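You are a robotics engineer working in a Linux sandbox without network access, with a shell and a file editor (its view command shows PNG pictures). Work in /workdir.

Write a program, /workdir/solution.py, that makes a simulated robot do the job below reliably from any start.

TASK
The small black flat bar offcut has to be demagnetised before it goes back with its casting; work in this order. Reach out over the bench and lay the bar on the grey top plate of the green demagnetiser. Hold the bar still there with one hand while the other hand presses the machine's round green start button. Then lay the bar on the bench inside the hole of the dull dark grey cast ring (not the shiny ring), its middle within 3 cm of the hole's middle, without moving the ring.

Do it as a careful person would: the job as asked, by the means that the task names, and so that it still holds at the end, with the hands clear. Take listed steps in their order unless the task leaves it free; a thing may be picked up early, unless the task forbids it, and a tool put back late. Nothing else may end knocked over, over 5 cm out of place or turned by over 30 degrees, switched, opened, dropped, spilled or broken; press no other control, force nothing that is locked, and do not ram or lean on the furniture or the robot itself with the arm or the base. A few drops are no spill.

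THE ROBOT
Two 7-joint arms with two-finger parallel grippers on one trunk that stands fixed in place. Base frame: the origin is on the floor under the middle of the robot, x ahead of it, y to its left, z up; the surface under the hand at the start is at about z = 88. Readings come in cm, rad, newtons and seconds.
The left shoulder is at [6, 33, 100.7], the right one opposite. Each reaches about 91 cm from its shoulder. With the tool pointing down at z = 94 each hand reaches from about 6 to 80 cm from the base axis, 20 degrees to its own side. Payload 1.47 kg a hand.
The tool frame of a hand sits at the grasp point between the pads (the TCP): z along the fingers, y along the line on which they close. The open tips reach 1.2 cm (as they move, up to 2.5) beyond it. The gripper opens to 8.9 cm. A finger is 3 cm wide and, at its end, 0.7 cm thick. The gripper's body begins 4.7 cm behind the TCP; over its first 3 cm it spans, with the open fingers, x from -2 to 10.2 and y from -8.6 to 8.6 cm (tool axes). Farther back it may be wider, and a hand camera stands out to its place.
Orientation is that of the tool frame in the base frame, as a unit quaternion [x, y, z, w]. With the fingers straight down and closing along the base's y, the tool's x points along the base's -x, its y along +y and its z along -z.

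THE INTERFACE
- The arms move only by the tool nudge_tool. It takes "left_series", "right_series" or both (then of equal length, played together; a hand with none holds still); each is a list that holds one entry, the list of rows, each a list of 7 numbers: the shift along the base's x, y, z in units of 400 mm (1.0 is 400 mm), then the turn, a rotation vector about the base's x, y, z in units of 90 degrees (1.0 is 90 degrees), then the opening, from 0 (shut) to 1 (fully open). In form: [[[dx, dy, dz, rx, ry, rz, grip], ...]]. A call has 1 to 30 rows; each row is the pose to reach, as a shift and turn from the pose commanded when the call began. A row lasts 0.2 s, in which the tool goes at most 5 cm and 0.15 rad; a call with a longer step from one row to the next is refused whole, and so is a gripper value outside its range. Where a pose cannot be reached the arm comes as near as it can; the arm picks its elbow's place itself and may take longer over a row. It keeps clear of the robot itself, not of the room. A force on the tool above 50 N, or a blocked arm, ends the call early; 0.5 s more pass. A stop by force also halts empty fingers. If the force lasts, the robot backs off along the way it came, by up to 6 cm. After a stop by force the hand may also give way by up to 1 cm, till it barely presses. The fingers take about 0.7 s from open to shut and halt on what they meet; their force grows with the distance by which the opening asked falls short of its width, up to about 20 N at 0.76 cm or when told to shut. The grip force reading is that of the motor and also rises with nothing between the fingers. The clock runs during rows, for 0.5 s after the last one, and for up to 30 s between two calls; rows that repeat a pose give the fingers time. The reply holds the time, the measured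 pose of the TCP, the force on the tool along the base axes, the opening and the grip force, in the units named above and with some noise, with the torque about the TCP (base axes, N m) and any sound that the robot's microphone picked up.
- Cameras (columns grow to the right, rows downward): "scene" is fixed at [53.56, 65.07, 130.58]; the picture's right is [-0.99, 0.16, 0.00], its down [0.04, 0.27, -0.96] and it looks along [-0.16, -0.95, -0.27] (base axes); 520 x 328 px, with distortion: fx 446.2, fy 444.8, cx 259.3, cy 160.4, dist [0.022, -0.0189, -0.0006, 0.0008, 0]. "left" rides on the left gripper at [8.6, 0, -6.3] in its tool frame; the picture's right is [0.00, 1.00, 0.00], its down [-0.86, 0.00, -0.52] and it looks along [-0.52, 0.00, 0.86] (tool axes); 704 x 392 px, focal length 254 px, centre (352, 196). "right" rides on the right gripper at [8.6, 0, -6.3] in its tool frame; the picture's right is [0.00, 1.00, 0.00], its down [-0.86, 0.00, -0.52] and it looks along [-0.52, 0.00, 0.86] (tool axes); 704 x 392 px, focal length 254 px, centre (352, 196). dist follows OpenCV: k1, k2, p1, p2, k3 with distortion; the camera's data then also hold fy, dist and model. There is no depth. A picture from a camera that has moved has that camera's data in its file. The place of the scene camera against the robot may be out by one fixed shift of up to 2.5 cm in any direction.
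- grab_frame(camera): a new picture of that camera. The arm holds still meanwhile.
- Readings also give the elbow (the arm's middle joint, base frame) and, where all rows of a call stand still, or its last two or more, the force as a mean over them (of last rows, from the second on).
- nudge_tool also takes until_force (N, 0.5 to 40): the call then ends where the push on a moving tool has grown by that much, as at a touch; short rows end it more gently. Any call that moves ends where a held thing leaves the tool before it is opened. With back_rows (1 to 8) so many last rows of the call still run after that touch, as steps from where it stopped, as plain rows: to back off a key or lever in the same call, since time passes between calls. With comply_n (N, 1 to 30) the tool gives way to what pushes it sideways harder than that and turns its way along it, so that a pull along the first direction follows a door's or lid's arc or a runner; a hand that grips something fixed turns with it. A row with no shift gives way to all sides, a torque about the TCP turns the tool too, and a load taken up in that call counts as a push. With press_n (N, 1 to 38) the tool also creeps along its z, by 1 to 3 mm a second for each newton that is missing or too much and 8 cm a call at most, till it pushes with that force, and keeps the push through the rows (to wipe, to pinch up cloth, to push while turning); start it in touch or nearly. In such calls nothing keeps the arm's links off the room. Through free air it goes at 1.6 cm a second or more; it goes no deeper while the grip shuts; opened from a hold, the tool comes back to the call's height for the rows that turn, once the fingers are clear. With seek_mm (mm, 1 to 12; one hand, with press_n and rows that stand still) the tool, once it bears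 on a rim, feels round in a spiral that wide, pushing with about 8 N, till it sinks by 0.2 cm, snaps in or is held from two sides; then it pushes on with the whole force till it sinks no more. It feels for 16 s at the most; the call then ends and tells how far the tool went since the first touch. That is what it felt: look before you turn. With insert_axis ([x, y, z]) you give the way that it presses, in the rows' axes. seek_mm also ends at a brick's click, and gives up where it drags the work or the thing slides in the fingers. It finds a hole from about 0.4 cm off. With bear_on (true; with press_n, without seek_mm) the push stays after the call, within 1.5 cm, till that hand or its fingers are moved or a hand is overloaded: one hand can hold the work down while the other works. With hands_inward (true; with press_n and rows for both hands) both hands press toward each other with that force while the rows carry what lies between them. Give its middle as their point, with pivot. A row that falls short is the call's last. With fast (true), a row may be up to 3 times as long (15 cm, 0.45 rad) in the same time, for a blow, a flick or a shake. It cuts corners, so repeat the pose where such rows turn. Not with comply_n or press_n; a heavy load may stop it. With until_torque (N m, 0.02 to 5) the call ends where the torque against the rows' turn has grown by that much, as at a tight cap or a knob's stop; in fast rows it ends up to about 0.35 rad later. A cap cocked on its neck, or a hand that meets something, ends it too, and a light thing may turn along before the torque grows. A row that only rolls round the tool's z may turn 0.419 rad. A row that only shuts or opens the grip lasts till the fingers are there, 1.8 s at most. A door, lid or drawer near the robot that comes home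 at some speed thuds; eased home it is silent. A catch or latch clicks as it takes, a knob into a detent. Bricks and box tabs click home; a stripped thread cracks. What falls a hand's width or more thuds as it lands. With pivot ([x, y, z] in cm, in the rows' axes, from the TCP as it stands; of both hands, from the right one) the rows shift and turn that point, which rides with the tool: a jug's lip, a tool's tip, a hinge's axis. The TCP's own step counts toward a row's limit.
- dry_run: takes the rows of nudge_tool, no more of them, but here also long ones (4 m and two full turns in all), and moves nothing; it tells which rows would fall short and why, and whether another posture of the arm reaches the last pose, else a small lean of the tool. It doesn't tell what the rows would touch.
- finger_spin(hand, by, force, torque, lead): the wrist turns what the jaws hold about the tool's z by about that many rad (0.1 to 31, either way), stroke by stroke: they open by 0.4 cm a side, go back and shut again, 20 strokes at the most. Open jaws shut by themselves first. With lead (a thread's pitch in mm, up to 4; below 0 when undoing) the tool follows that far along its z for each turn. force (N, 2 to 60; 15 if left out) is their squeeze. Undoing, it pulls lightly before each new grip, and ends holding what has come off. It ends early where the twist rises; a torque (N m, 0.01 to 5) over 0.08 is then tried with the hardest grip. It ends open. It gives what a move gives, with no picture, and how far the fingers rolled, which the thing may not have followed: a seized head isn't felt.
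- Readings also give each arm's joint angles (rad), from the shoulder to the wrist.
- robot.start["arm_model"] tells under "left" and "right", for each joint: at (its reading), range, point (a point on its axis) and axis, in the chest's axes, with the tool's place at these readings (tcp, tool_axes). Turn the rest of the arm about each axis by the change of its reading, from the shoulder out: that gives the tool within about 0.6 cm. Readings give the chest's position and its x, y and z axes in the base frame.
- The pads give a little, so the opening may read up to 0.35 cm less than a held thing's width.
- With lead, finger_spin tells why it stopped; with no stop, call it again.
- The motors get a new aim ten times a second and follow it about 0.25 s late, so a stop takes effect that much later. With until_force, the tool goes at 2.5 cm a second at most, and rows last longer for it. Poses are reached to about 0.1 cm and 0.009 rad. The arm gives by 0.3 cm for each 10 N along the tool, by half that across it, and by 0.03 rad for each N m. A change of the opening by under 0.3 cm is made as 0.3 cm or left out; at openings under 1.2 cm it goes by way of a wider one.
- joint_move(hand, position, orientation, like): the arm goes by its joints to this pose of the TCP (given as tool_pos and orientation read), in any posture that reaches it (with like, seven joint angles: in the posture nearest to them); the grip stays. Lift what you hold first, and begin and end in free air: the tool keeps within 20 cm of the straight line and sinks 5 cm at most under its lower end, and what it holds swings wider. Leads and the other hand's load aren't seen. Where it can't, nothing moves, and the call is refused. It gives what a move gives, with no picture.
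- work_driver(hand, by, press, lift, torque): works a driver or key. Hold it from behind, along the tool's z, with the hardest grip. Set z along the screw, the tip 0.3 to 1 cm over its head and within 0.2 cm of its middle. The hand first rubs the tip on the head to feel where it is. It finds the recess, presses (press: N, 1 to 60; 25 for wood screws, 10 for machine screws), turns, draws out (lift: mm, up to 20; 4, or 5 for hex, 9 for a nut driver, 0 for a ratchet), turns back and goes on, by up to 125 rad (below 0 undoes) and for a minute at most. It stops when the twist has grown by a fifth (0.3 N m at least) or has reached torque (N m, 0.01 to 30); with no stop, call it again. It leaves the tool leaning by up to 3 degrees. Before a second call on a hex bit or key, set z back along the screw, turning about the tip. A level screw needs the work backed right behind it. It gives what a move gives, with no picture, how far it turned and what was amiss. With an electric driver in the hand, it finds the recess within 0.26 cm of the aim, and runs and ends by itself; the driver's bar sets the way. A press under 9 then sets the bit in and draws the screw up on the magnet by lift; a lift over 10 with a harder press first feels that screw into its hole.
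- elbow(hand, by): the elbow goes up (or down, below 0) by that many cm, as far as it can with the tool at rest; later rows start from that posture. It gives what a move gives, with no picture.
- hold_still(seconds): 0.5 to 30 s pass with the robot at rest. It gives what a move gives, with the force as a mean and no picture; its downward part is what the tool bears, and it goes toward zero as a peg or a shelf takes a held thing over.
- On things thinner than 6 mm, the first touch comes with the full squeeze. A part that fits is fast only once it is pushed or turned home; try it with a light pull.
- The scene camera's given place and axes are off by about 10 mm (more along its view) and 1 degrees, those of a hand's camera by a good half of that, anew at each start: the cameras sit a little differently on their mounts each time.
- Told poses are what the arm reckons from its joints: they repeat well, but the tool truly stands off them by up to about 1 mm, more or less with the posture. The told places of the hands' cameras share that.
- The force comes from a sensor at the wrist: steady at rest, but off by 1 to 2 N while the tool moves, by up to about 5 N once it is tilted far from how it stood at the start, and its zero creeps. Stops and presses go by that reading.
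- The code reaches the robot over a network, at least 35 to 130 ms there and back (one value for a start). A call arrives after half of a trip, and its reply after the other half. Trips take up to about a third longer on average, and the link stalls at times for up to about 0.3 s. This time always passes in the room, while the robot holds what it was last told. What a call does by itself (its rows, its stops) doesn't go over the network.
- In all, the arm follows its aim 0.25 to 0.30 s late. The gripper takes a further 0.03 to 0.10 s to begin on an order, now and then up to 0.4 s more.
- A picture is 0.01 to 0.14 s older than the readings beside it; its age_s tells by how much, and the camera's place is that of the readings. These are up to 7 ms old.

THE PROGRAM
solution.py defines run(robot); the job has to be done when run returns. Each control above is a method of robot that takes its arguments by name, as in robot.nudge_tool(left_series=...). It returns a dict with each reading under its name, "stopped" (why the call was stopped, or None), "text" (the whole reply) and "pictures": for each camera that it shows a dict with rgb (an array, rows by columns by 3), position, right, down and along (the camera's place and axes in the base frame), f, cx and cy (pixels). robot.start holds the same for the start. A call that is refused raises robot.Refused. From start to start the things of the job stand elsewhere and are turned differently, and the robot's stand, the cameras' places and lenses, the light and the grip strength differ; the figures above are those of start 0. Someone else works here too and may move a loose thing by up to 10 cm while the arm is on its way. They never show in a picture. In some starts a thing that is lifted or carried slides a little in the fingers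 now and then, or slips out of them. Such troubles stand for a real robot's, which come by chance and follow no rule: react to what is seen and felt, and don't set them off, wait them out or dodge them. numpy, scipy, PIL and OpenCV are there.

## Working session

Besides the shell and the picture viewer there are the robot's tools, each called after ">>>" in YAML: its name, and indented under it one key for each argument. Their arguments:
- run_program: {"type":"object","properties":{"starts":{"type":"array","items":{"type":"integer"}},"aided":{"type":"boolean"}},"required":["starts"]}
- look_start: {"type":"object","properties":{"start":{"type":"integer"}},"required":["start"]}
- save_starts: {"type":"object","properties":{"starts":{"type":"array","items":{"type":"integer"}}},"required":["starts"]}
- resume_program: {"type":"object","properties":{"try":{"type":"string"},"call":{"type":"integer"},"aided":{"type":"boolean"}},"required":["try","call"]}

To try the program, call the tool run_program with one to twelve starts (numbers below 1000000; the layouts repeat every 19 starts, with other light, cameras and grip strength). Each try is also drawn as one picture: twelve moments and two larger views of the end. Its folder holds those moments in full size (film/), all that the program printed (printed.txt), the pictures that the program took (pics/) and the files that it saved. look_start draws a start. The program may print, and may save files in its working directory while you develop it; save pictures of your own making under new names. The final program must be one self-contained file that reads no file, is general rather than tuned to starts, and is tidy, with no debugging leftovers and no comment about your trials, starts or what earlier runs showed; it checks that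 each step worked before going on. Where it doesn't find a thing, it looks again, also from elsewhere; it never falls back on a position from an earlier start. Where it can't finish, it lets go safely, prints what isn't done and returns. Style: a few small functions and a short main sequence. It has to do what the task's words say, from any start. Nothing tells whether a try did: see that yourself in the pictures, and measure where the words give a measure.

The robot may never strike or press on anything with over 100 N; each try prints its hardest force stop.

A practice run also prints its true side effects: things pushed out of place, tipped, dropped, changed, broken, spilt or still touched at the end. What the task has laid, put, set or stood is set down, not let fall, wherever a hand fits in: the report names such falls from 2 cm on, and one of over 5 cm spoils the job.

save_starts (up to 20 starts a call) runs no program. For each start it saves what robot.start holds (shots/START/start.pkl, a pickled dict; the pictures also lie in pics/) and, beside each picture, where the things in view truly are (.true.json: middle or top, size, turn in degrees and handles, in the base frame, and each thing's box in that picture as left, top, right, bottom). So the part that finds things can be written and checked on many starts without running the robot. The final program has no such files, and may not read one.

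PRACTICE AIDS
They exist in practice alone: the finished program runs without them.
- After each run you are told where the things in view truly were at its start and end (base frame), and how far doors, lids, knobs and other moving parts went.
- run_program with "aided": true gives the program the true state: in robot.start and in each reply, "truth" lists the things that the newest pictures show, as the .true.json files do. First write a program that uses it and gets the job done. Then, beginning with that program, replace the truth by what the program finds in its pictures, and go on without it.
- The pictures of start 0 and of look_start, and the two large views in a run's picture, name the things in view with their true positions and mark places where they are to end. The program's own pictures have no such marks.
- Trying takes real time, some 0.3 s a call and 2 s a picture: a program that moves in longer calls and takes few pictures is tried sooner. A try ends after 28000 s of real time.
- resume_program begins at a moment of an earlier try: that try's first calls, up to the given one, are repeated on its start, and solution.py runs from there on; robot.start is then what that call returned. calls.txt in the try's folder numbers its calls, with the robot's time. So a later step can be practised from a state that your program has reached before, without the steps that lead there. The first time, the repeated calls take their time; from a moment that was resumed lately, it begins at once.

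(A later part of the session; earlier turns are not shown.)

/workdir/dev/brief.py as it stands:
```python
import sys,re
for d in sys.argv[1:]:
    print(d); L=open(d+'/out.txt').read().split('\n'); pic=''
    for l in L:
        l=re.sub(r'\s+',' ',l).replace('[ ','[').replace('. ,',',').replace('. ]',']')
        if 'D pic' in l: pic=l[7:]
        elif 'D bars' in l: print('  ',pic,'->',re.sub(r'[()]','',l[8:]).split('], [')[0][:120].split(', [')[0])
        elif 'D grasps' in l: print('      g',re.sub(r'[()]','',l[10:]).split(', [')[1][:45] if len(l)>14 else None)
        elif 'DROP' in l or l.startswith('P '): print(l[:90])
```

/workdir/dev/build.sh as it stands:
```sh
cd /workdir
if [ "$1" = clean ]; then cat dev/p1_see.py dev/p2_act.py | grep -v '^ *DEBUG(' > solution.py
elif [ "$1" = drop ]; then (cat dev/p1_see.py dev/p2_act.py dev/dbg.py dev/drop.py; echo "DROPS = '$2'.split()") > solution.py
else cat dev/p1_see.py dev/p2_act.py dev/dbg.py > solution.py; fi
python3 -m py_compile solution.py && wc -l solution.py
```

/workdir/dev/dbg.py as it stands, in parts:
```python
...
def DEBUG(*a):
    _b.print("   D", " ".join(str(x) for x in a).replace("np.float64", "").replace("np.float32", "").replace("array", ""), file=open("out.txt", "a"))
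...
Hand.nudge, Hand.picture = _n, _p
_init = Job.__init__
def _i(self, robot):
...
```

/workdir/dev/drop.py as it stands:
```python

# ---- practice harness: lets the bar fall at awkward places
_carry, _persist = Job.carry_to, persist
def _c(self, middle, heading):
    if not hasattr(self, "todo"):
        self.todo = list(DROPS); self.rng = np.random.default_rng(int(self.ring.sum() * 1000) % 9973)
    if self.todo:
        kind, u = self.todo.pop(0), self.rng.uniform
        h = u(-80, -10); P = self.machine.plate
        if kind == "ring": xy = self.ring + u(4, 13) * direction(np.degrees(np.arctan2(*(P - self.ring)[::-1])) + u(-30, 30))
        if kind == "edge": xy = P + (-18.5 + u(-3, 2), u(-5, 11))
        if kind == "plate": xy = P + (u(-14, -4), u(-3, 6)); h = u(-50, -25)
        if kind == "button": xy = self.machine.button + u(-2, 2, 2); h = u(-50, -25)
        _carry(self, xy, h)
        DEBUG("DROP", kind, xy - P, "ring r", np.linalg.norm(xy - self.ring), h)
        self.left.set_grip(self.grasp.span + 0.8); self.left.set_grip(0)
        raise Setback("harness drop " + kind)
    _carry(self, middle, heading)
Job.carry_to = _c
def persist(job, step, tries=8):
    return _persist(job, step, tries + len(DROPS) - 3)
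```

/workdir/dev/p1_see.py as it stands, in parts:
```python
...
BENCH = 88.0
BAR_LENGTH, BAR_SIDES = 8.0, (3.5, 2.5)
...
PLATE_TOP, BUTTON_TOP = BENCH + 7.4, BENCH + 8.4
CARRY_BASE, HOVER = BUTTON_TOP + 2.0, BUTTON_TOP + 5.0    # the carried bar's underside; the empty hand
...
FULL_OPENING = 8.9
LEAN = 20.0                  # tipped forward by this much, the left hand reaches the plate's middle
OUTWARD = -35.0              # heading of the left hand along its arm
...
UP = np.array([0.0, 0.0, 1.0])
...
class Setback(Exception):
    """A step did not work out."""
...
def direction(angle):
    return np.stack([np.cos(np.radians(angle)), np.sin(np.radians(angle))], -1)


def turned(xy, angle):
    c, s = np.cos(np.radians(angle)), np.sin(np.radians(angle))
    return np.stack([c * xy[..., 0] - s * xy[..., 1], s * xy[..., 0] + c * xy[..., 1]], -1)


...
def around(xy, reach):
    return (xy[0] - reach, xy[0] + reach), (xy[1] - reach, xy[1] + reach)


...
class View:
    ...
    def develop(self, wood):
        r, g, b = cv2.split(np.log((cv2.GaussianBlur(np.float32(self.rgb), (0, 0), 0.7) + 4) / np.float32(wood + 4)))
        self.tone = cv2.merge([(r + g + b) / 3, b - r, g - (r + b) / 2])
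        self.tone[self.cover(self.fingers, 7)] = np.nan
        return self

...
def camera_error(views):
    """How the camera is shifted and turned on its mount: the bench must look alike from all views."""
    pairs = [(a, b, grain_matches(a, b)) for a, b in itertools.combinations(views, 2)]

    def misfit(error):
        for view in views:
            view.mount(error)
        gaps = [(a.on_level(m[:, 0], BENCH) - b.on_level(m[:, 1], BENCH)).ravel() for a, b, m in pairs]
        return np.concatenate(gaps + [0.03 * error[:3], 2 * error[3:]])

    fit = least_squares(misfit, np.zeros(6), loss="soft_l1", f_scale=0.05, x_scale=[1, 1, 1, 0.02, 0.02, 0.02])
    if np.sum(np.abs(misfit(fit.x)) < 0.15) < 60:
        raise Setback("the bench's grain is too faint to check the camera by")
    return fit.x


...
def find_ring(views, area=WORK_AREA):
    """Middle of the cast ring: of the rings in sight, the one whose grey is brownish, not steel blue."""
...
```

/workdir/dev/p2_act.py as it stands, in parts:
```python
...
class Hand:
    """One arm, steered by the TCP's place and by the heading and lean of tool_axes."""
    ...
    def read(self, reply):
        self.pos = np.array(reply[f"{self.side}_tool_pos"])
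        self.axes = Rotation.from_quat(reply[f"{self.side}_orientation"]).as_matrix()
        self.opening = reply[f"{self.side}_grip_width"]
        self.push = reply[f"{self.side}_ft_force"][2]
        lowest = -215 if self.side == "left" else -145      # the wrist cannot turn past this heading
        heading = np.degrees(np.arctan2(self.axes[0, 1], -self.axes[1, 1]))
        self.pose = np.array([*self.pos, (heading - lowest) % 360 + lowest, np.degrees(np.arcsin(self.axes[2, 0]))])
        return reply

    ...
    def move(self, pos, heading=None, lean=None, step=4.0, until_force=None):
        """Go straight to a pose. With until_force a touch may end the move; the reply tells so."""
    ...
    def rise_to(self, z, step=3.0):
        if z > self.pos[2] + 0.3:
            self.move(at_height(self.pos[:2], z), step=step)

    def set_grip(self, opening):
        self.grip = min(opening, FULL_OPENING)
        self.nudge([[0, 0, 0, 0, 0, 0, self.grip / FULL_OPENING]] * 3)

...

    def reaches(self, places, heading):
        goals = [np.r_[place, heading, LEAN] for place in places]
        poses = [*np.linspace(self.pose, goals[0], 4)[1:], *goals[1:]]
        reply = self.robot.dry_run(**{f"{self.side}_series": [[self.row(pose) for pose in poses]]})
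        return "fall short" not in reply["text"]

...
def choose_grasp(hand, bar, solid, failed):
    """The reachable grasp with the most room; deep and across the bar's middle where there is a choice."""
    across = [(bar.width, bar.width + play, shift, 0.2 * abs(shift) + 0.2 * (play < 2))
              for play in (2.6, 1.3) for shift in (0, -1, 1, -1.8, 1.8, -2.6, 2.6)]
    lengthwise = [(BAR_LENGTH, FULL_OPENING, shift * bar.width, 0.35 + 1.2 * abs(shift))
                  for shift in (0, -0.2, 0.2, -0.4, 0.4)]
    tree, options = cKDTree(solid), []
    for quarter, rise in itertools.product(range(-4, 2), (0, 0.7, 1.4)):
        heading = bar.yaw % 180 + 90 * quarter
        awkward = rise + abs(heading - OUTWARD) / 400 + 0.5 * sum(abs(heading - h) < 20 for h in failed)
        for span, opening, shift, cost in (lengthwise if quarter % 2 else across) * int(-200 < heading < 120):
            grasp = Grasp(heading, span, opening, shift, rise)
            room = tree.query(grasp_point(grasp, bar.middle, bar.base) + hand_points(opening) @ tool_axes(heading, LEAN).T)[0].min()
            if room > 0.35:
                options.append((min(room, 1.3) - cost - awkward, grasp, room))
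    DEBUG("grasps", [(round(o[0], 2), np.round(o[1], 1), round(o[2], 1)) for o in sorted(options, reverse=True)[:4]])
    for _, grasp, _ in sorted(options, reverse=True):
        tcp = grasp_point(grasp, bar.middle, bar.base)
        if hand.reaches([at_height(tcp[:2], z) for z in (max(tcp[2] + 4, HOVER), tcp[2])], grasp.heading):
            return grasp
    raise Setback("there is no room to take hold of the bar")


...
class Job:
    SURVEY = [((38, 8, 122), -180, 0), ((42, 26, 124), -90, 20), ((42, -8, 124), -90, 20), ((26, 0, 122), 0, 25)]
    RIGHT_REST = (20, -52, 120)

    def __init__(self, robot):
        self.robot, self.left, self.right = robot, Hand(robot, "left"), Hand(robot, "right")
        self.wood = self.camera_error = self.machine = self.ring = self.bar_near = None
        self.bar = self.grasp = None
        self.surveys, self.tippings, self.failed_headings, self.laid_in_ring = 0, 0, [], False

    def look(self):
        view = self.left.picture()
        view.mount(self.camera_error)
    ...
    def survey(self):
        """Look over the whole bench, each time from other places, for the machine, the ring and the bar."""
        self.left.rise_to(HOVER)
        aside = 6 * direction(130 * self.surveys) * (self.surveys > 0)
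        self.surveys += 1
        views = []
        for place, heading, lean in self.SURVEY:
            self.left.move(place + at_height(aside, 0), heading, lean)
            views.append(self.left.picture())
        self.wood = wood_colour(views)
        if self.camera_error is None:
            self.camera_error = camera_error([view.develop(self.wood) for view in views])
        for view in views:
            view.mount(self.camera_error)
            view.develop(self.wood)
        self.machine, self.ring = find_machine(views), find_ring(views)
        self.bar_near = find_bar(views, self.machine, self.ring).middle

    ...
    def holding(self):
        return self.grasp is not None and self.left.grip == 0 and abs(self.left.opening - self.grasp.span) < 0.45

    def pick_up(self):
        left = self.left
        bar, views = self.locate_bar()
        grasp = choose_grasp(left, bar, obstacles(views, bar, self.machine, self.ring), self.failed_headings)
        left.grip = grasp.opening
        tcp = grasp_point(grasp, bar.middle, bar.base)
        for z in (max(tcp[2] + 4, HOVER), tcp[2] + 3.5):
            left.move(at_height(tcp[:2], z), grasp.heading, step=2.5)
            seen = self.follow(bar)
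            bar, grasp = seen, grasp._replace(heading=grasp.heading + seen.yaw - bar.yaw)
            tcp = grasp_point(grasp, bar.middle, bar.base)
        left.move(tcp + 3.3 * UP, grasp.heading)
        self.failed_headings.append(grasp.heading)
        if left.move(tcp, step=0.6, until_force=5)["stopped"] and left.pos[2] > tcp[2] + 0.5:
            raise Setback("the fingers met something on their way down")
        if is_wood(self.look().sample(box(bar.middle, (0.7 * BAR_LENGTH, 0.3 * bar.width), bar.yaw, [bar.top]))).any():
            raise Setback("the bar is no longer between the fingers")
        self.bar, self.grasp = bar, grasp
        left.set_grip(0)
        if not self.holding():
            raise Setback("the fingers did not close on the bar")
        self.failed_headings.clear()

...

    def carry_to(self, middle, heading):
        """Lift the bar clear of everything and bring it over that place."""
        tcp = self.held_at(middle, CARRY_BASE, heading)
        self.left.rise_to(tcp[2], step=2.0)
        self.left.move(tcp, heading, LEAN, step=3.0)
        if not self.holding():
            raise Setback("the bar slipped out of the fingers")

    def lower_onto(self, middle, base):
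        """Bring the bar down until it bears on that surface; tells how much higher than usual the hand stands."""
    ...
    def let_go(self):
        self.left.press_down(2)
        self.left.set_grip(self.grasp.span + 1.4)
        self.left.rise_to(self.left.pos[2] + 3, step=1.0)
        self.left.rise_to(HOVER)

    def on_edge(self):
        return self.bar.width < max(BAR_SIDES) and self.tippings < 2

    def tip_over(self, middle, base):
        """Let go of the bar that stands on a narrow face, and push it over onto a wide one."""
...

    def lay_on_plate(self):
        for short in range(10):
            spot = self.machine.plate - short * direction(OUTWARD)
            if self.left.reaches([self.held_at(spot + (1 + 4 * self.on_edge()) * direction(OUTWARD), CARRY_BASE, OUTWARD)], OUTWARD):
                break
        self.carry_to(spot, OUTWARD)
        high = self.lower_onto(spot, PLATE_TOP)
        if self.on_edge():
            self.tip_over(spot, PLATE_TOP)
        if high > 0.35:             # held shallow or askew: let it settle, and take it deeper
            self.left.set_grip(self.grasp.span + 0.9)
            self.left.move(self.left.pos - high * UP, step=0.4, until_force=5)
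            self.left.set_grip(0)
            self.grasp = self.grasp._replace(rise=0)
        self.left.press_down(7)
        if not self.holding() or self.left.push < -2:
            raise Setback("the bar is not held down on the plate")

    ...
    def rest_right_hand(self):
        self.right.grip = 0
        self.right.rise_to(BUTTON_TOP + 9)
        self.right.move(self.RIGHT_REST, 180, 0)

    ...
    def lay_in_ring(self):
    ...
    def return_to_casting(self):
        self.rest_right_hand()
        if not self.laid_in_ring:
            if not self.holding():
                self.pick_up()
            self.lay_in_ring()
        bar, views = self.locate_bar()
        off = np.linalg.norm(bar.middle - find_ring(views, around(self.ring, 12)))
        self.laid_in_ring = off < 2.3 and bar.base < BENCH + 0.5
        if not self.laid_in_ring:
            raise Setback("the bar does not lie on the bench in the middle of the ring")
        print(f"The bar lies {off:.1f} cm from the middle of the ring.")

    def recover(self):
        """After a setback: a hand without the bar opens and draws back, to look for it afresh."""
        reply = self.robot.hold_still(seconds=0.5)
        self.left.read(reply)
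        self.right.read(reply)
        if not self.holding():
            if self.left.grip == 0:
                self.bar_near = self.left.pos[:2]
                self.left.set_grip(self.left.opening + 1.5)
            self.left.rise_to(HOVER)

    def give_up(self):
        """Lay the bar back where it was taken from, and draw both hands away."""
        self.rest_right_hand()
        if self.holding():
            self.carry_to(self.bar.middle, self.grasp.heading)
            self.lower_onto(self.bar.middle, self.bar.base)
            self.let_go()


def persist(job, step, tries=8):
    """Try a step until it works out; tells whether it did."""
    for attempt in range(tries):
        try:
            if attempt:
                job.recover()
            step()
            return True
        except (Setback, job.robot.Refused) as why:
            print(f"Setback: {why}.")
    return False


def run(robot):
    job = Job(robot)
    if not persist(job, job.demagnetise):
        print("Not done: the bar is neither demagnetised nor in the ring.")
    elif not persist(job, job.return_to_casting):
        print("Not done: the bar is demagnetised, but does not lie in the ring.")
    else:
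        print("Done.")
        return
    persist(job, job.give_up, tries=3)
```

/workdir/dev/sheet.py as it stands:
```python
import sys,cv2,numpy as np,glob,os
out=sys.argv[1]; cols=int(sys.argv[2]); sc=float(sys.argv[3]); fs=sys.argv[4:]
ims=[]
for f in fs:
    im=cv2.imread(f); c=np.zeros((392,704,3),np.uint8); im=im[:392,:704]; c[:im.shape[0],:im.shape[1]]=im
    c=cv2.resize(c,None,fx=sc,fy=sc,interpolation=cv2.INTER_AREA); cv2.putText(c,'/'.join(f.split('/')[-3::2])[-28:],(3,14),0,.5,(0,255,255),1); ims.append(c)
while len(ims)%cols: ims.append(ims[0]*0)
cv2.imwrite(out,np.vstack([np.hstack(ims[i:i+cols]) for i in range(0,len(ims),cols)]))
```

```bash
cd /workdir; for r in 009_start3 010_start16; do grep -B5 -m1 "tipped over" runs/$r/out.txt | cut -c1-125; grep -B2 "out of reach" runs/$r/out.txt | sed 's/stopped.*q/q/' | cut -c1-150; python3 dev/brief.py runs/$r | grep -v "^      g" | cut -c1-110; done
```

```text
217.8 l 4 [] [ 60.51  -3.68 101.53 -34.74  19.92] w 3.89 F [0.4, 0.0, -0.1] gf 0.0   q [ 2.8 -1.1 -1.5  1.5 -1.3  1.4  0.6]
218.7 l 1 [] [ 60.5   -3.64 103.11 -34.84  19.78] w 3.89 F [0.4, -0.4, 0.1] gf 0.0   q [ 2.8 -1.1 -1.5  1.4 -1.3  1.4  0.6]
220.5 l 1 [] [ 58.3   -7.02 103.16 -34.95  19.77] w 0.0 F [0.5, -0.2, 0.0] gf 22.5   q [ 2.9 -1.  -1.5  1.4 -1.3  1.4  0.6]
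222.3 l 4 ['until_force'] [ 58.29  -6.85 100.09 -34.95  19.77] w 0.0 F [0.1, -0.2, 0.2] gf 22.5   q [ 2.9 -1.1 -1.5  1.5 -1.3
225.8 l 14 ['until_force'] [ 61.29  -2.6  101.98 -34.84  19.78] w 0.0 F [0.4, -0.4, 0.0] gf 23.1   q [ 2.8 -1.1 -1.5  1.4 -1.
P Setback: the bar stood on its narrow face and had to be tipped over.
189.5 l 1 [] [ 64.54  -6.59 103.17 -34.97  19.7 ] w 3.89 F [0.1, -0.4, -0.2] gf 0.0   q [ 3.1 -1.  -1.8  1.1 -1.1  1.4  0.4]
190.5 l 1 [] [ 64.15  -7.2  103.21 -34.73  20.14] w 0.0 F [0.3, -0.1, -0.2] gf 22.8   q [ 3.1 -1.1 -1.5  1.1 -1.3  1.5  0.5]
P Setback: the left hand did not get there (out of reach).
runs/009_start3
   3 left ([55.4, 19.7, 89.7], -10.0, 90) -> [[55.2, 19.6, 88, -10.2], 2.5, 0.56
   5 left ([55.4, 19.7, 89.7], -10.0, 90) -> [[55.3, 19.7, 88, -10.5], 2.5, 0.63
P Setback: the left hand did not get there (out of reach).
   10 left ([64.9, -6.9, 97.1], -35.0, 90) -> [[64.9, -6.9, 95.4, 145], 2.5, 0.57
P Setback: the bar stood on its narrow face and had to be tipped over.
   15 left ([62.1, -2.5, 97.1], -45.0, 90) -> [[62, -2.6, 95.4, 135.7], 2.5, 0.55
   23 left ([54.8, 20.6, 89.7], -35.0, 90) -> [[54.8, 20.6, 88, 145.1], 2.5, 0.61
P The bar lies 0.1 cm from the middle of the ring.
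P Done.
156.1 l 1 [] [ 61.67  -4.52 101.38 -35.22  20.06] w 8.88 F [0.1, 0.1, -0.1] gf 0.1   q [ 3.  -0.7 -2.1  1.4 -0.7  1.1  0.4]
157.1 l 1 [] [ 61.7   -4.6  103.12 -35.18  20.3 ] w 8.88 F [0.4, -0.4, 0.0] gf 0.1   q [ 3.  -0.7 -2.   1.4 -0.7  1.1  0.4]
158.5 l 1 [] [ 64.78  -6.54 103.14 -35.2   20.03] w 0.0 F [-0.4, -0.1, 0.5] gf 19.6   q [ 3.1 -1.  -1.8  1.1 -1.1  1.3  0.4]
160.3 l 3 ['until_force'] [ 64.65  -6.59 100.08 -35.1   19.93] w 0.0 F [0.3, -0.1, 0.1] gf 20.4   q [ 3.  -1.  -1.8  1.2 -1.1
163.7 l 14 ['until_force'] [ 60.4   -3.5  101.98 -35.2   20.03] w 0.0 F [-0.1, -0.2, 0.1] gf 19.9   q [ 2.8 -0.9 -1.7  1.5 -1
P Setback: the bar stood on its narrow face and had to be tipped over.
175.8 l 1 [] [  59.78   -2.35  101.9  -125.64   20.05] w 5.08 F [0.0, -0.2, 0.1] gf 0.0   q [ 3.1 -1.1 -1.7  0.9 -0.8  1.7 -1.3]
176.6 l 6 ['until_force'] [  59.78   -2.35  101.89 -125.63   20.2 ] w 5.08 F [0.0, 0.0, 0.1] gf 0.0   q [ 3.1 -1.1 -1.7  0.9 -0.8  1.7 -1.3]
P Setback: the left hand did not get there (out of reach).
runs/010_start16
   3 left ([60.4, 11.1, 89.7], 7.0, 90) -> [[60.3, 11.2, 88, 7.3], 2.5, 0.64
   5 left ([60.4, 11.1, 89.7], 7.0, 90) -> [[60.4, 11.1, 88, 6.9], 2.5, 0.7
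P Setback: the bar stood on its narrow face and had to be tipped over.
   10 left ([59.4, -3.0, 97.1], 55.0, 90) -> [[59.5, -2.9, 95.4, 55.1], 2.5, 0.61
P Setback: the left hand did not get there (out of reach).
   14 left ([59.4, -3.0, 97.1], 55.0, 90) -> [[59.6, -2.8, 95.4, 54.5], 2.5, 0.59
P Setback: the bar stood on its narrow face and had to be tipped over.
   19 left ([58.7, -2.3, 97.1], 54.0, 90) -> [[58.9, -2.3, 95.4, 53.1], 2.5, 0.56
   27 left ([48.6, 23.1, 89.7], 145.0, 90) -> [[48.7, 23.1, 88, 144.9], 2.5, 0.63
P The bar lies 0.1 cm from the middle of the ring.
P Done.
```

```bash
cd /workdir; python3 - <<'E'
s=open('dev/p2_act.py').read()
def rep(a,b):
    global s
    assert s.count(a)==1,a
    s=s.replace(a,b)
a=s.index('    def on_edge(self)'); b=s.index('    def lay_on_plate')
s=s[:a]+'''    def turn_flat(self):
        """Set a bar that stands on a narrow face down on the plate, tipped so far that it settles on a wide one."""
        self.bar_near = self.machine.plate + turned(np.array([-3.0, 4.0]), self.machine.yaw)
        self.carry_to(self.bar_near, -180, LEAN - 45)
        self.left.move(self.left.pos - 5 * UP, step=0.4, until_force=7)
        self.let_go()

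    def take_bar(self):
        if not self.holding():
            self.pick_up()
            if self.bar.width < max(BAR_SIDES) and self.grasp.span == BAR_LENGTH and self.turnings < 2:
                self.turnings += 1
                self.turn_flat()
                self.pick_up()

'''+s[b:]
rep('''for short in range(10):''','''for short in range(6):''')
rep('''spot + (1 + 4 * self.on_edge()) * direction(OUTWARD), CARRY_BASE''','''spot + direction(OUTWARD), CARRY_BASE''')
rep('''        if self.on_edge():
            self.tip_over(spot, PLATE_TOP)
''','')
rep('''        if self.on_edge():
            self.tip_over(self.ring, BENCH)
''','')
s=s.replace('self.tippings','self.turnings')
rep('''def carry_to(self, middle, heading):''','''def carry_to(self, middle, heading, lean=LEAN):''')
rep('''self.left.move(tcp, heading, LEAN, step=3.0)''','''self.left.move(tcp, heading, lean, step=3.0)''')
rep('''        if not self.holding():
            self.pick_up()
        self.lay_on_plate()''','''        self.take_bar()
        self.lay_on_plate()''')
rep('''            if not self.holding():
                self.pick_up()
            self.lay_in_ring()''','''            self.take_bar()
            self.lay_in_ring()''')
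rep('''return self.grasp is not None and self.left.grip == 0 and abs(self.left.opening - self.grasp.span) < 0.45''','''return self.left.grip == 0 and self.left.opening > 2.0''')
rep('''        if not self.holding():
            raise Setback("the fingers did not close on the bar")''','''        if not self.holding() or abs(left.opening - grasp.span) > 1.2:
            left.set_grip(grasp.opening)
            raise Setback("the fingers did not close on the bar")''')
rep('''self.left.set_grip(self.grasp.span + 1.4)''','''self.left.set_grip(self.left.opening + 1.4)''')
rep('''self.left.set_grip(self.grasp.span + 0.9)''','''self.left.set_grip(self.left.opening + 0.9)''')
rep('''0.35 + 1.2 * abs(shift))''','''1.2 * abs(shift) + (0.35 if bar.width == max(BAR_SIDES) else -1.5))''')
rep('''        self.push = reply[f"{self.side}_ft_force"][2]
''','''        self.push = reply[f"{self.side}_ft_force"][2]
        self.joints = np.array(reply[f"{self.side}_joint angles"])
''')
rep('''    def reaches(self''','''    def take_posture(self, joints):
        """Bring the joints near to these angles, the tool ending where it is."""
        turn = Rotation.from_matrix(self.axes).as_quat().tolist()
        self.read(self.robot.joint_move(hand=self.side, position=self.pos.tolist(), orientation=turn, like=joints))

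    def reaches(self''')
rep('''        self.right.read(reply)
        if not self.holding():
            if self.left.grip == 0:
                self.bar_near = self.left.pos[:2]
                self.left.set_grip(self.left.opening + 1.5)
            self.left.rise_to(HOVER)
''','''        self.right.read(reply)
        self.rest_right_hand()
        if self.left.grip == 0 and not self.holding():
            self.bar_near = self.left.pos[:2]
            self.left.set_grip(FULL_OPENING / 2)
        self.left.rise_to(HOVER)
        if abs(self.left.joints[0] - self.EASY_JOINTS[0]) > 1.3:        # the shoulder is wound towards its stop
            self.left.move(self.EASY_PLACE, OUTWARD, LEAN, step=3.0)
            self.left.take_posture(self.EASY_JOINTS)
''')
rep('''    RIGHT_REST = (20, -52, 120)
''','''    RIGHT_REST = (20, -52, 120)
    EASY_PLACE, EASY_JOINTS = (46, 5, 108), [0.6, 0.0, 0.0, 1.9, 0.0, 1.0, 0.2]
''')
open('dev/p2_act.py','w').write(s)
s=open('dev/drop.py').read()
s=s.replace("def _c(self, middle, heading):","def _c(self, middle, heading, lean=LEAN):").replace("    _carry(self, middle, heading)\n","    _carry(self, middle, heading, lean)\n")
open('dev/drop.py','w').write(s)
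s=open('dev/dbg.py').read()
s=s.replace("_init = Job","""_tp = Hand.take_posture
def _t(self, j):
    q = self.joints; _tp(self, j); DEBUG("posture", q, self.joints, self.pose, self.opening)
Hand.take_posture = _t
_init = Job""")
open('dev/dbg.py','w').write(s)
E
sh dev/build.sh
```

```text
768 solution.py
```

>>> resume_program:
  try: "runs/008_start3"
  call: 132
  aided: true

```text
start 3: the program ran to its end; ended at 249 s after 79 calls; force stops 0; side effects: none; picture: runs/011_start3/film.png
truly, at the start (base frame, cm): flat bar offcut middle [24.6, 15.7, 89.2], turned 90.0 degrees; demagnetiser plate top [65.5, -7.0, 95.4], turned 90.0 degrees; demagnetiser start button middle [50.0, -16.0, 95.8], slid to -0.0 (shut 0.0, open 0.5); checking bench top top [55.0, 30.0, 88.0], turned 90.0 degrees; cast ring blank middle [54.8, 20.7, 88.8], turned 90.0 degrees; parts scale tare button middle [46.4, 39.0, 89.9], slid to -0.0 (shut 0.0, open 0.2); spare chuck jaw middle [30.0, -16.0, 90.0], turned 90.0 degrees; stub tin middle [46.5, -30.0, 91.0], turned 90.0 degrees; bar stub middle [46.5, -28.0, 89.2], turned 90.0 degrees; bar stub middle [44.8, -31.0, 89.2], turned 90.0 degrees; parts scale middle [55.0, 44.5, 88.9], turned -90.0 degrees; bar stub middle [48.2, -31.0, 89.2], turned 90.0 degrees; demagnetiser middle [62.5, -7.0, 91.7], turned 90.0 degrees
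truly, at the end (base frame, cm): flat bar offcut middle [54.5, 20.8, 89.2], turned -35.0 degrees; demagnetiser plate top [65.5, -7.0, 95.4], turned 90.0 degrees; demagnetiser start button middle [50.0, -16.0, 95.8], slid to -0.0 (shut 0.0, open 0.5); checking bench top top [55.0, 30.0, 88.0], turned 90.0 degrees; bench vice jaw middle [22.0, -48.0, 95.0], slid to -0.0 (shut 0.0, open 8.0); cast ring blank middle [54.8, 20.7, 88.8], turned 90.0 degrees; bench vice screw bar middle [14.5, -48.0, 92.6], turned to -0.0 degrees (shut 0.0, open 200.0); parts scale tare button middle [46.4, 39.0, 89.9], slid to -0.0 (shut 0.0, open 0.2); parts scale middle [55.0, 44.5, 88.9], turned -90.0 degrees; demagnetiser middle [62.5, -7.0, 91.7], turned 90.0 degrees; turned ring middle [78.5, 21.0, 88.7], turned 90.0 degrees; oil brush middle [79.5, 38.0, 88.8], turned -180.0 degrees
truly, parts that move: demagnetiser start button slides from 0 (shut) to 5 (open) mm: -0 at the start, -0 to 3.8 on the way, -0 at the end; parts scale tare button slides from 0 (shut) to 2 (open) mm: -0 at the start, -0 to -0 on the way, -0 at the end; bench vice jaw slides from 0 (shut) to 80 (open) mm: -0 at the start, -0 to -0 on the way, -0 at the end; bench vice screw bar turns from 0 (shut) to 200 (open) degrees: -0 at the start, -0 to -0 on the way, -0 at the end; gauge plunger slides from 0 (shut) to 28 (open) mm: -0 at the start, -0 to -0 on the way, -0 at the end; gauge lifting lever turns from 0 (shut) to 45 (open) degrees: -0 at the start, -0 to -0 on the way, -0 at the end
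The bar lies 0.3 cm from the middle of the ring.
Done.
```

```bash
cd /workdir; python3 dev/brief.py runs/011_start3 | cut -c1-110; grep -A8 "D pic 8 " runs/011_start3/out.txt | sed 's/stopped in.*q/STOP q/' | cut -c1-160; ls runs/011_start3/film; python3 dev/sheet.py v/a.png 3 0.8 $(ls runs/011_start3/film/*scene* | sed -n '4,9p')
```

```text
runs/011_start3
   3 left ([55.4, 19.7, 89.7], -10.0, 90) -> [[55.2, 19.6, 88, 169.6], 2.5, 0.56
   5 left ([55.4, 19.7, 89.7], -10.0, 90) -> [[55.3, 19.7, 88, 169.3], 2.5, 0.63
      g -100.7, 8, 8.9, 0, 0], 0.4, 1.45
   10 left ([61.1, -2.9, 96.6], -90.0, 180) -> [[61.1, -3, 95.4, 89.9], 3.5, 0.39
      g -90.1, 3.5, 6.1, 0, 0], 12.1, 0.99
   18 left ([54.5, 20.8, 89.2], -35.0, 180) -> [[54.5, 20.8, 88, 145.2], 3.5, 0.58
P The bar lies 0.3 cm from the middle of the ring.
P Done.
   D pic 8 left ([55.4, 19.7, 89.7], -10.0, 90)
172.1 l 3 [] [  55.42   19.77   90.29 -100.8    19.96] w 8.0 F [0.9, -1.0, 0.0] gf 27.8   q [ 2.1 -1.4 -1.4  1.9 -1.1  1.5 -0.9]
174.2 l 6 [] [  55.49   19.8   100.69 -100.73   19.98] w 8.0 F [0.5, -0.1, -4.7] gf 27.7   q [ 2.2 -1.3 -1.2  1.7 -0.9  1.6 -0.9]
177.4 l 13 [] [  62.2    -2.88  100.69 -179.91  -25.07] w 8.0 F [0.4, 0.2, -5.1] gf 27.5   q [ 2.9 -1.1 -1.5  1.4 -1.5  1.5 -1.9]
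180.1 l 13 ['until_force'] [  62.17   -2.94   97.92 -180.17  -25.54] w 8.0 F [-0.1, -0.1, -2.5] gf 28.1 STOP q [ 2.9 -1.1 -1.5  1.5 -1.5  1.5 -1.9]
182.3 l 8 ['press_n', 'insert_axis', 'bear_on'] [  62.22   -2.91   97.94 -180.14  -25.29] w 8.0 F [0.8, 0.0, -3.0] gf 28.0   q [ 2.9 -1.1 -1.5  1.5 -1.5  1.5 -1
183.8 l 3 [] [  62.11   -2.92   97.84 -180.14  -25.29] w 8.88 F [0.3, -0.6, 0.1] gf 0.0   q [ 2.9 -1.1 -1.5  1.5 -1.5  1.5 -1.9]
185.4 l 4 [] [  62.13   -2.9   100.89 -180.14  -25.29] w 8.88 F [0.4, -0.6, 0.0] gf 0.0   q [ 2.9 -1.1 -1.5  1.5 -1.5  1.5 -1.9]
186.3 l 1 [] [  62.12   -2.91  101.36 -180.25  -25.29] w 8.88 F [0.4, -0.3, 0.0] gf 0.0   q [ 2.9 -1.1 -1.5  1.4 -1.5  1.5 -1.9]
00_134s.png
01_145s.png
02_157s.png
03_166s.png
04_177s.png
05_192s.png
06_192s.png
07_202s.png
08_213s.png
09_228s.png
10_242s.png
11_249s.pngls: cannot access 'runs/011_start3/film/*scene*': No such file or directory
Traceback (most recent call last):
  File "/workdir/dev/sheet.py", line 8, in <module>
    cv2.imwrite(out,np.vstack([np.hstack(ims[i:i+cols]) for i in range(0,len(ims),cols)]))
                    ~~~~~~~~~^^^^^^^^^^^^^^^^^^^^^^^^^^^^^^^^^^^^^^^^^^^^^^^^^^^^^^^^^^^^
ValueError: need at least one array to concatenate
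```

```bash
cd /workdir; grep -A1 "D pic 10 " runs/011_start3/out.txt | cut -c1-300; grep "D track" runs/011_start3/out.txt | tail -2; python3 - <<'E'
import pickle,cv2,numpy as np
ims=[]
for d,ids in (('runs/011_start3',(9,10,11)),('runs/008_start1',(24,25,27))):
    L=pickle.load(open(d+'/log.pkl','rb'))
    for i in ids: ims.append(L[i]['pictures']['left']['rgb'][30:330,150:560])
cv2.imwrite('v/a.png',np.vstack([np.hstack(ims[:3]),np.hstack(ims[3:])])[...,::-1])
E
```

```text
   D pic 10 left ([61.1, -2.9, 96.6], -90.0, 180)
   D bars [(([61.1, -3. , 95.4, 89.9]), 3.5, (0.39)), (([61.1, -3. , 95.4, 89.7]), 3.5, (0.39)), (([ 66.6, -15.3,  95.4,  35.9]), 2.5, (0.29)), (([72. ,  0.6, 95.4, 40.3]), 2.5, (0.23))]
   D track [ 0.04 -0.16] 2.4 0.69
   D track [ 0.03 -0.05] 0.3 0.68
```

View /workdir/v/a.png

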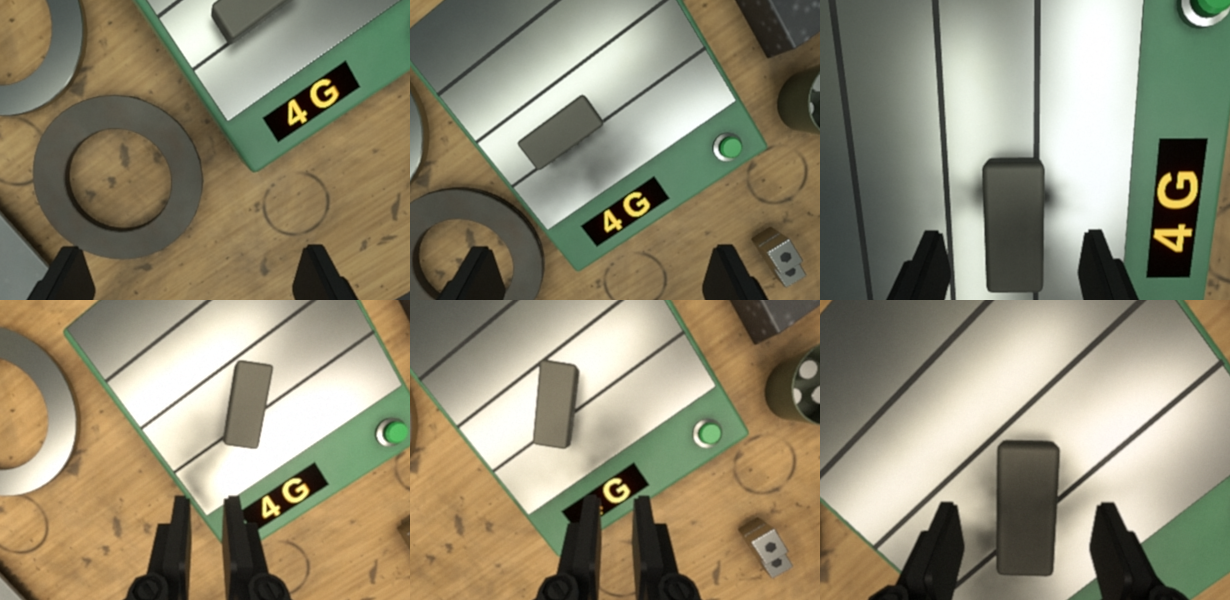

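```bash
cd /workdir; python3 - <<'E'
s=open('dev/p2_act.py').read()
def rep(a,b):
    global s
    assert s.count(a)==1,a
    s=s.replace(a,b)
rep('''                self.turn_flat()
                self.pick_up()
''','''                self.turn_flat()
                raise Setback("the bar stood on a narrow face and had to be turned over")
''')
rep('''        if self.camera_error is None:
            self.camera_error = camera_error([view.develop(self.wood) for view in views])
''','''        self.camera_error = camera_error([view.develop(self.wood) for view in views])
''')
rep('''        off = np.linalg.norm(bar.middle - find_ring(views, around(self.ring, 12)))
''','''        self.ring = find_ring(views, around(self.ring, 12))
        off = np.linalg.norm(bar.middle - self.ring)
''')
rep('''            self.left.take_posture(self.EASY_JOINTS)
''','''            self.left.take_posture(self.EASY_JOINTS)
        self.setbacks_in_hand = (self.setbacks_in_hand + 1) * self.holding()
        if self.setbacks_in_hand > 1:
            self.put_back()
''')
a=s.index('    def give_up(self)'); b=s.index('def persist')
s=s[:a]+'''    def put_back(self):
        """Lay the bar back where it was taken from and draw both hands away; all is then looked for afresh."""
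        self.rest_right_hand()
        if self.holding():
            self.carry_to(self.bar.middle, self.grasp.heading)
            self.lower_onto(self.bar.middle, self.bar.base)
            self.let_go()
        self.bar_near, self.setbacks_in_hand = None, 0


'''+s[b:]
rep('job.give_up','job.put_back')
rep('''self.surveys, self.turnings, self.failed_headings, self.laid_in_ring = 0, 0, [], False''','''self.surveys = self.turnings = self.setbacks_in_hand = 0
        self.failed_headings, self.laid_in_ring = [], False''')
rep('tries=8','tries=12')
open('dev/p2_act.py','w').write(s)
s=open('dev/p1_see.py').read()
rep('''    if np.sum(np.abs(misfit(fit.x)) < 0.15) < 60:
        raise Setback("the bench's grain is too faint to check the camera by")
    return fit.x
''','''    DEBUG("calibration", np.sum(np.abs(misfit(fit.x)) < 0.15), len(misfit(fit.x)), fit.x[:3], np.degrees(fit.x[3:]))
    return fit.x * (np.sum(np.abs(misfit(fit.x)) < 0.15) > 40)      # too few marks tell nothing
''')
open('dev/p1_see.py','w').write(s)
s=open('dev/drop.py').read()
s=s.replace("tries + len(DROPS) - 3","tries + len(DROPS)").replace("self.left.set_grip(self.grasp.span + 0.8); self.left.set_grip(0)","self.left.set_grip(self.left.opening + u(0.4, 2.5)); self.left.set_grip(0)")
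open('dev/drop.py','w').write(s)
E
sh dev/build.sh drop "edge ring button ring edge ring edge"
```

```text
794 solution.py
```

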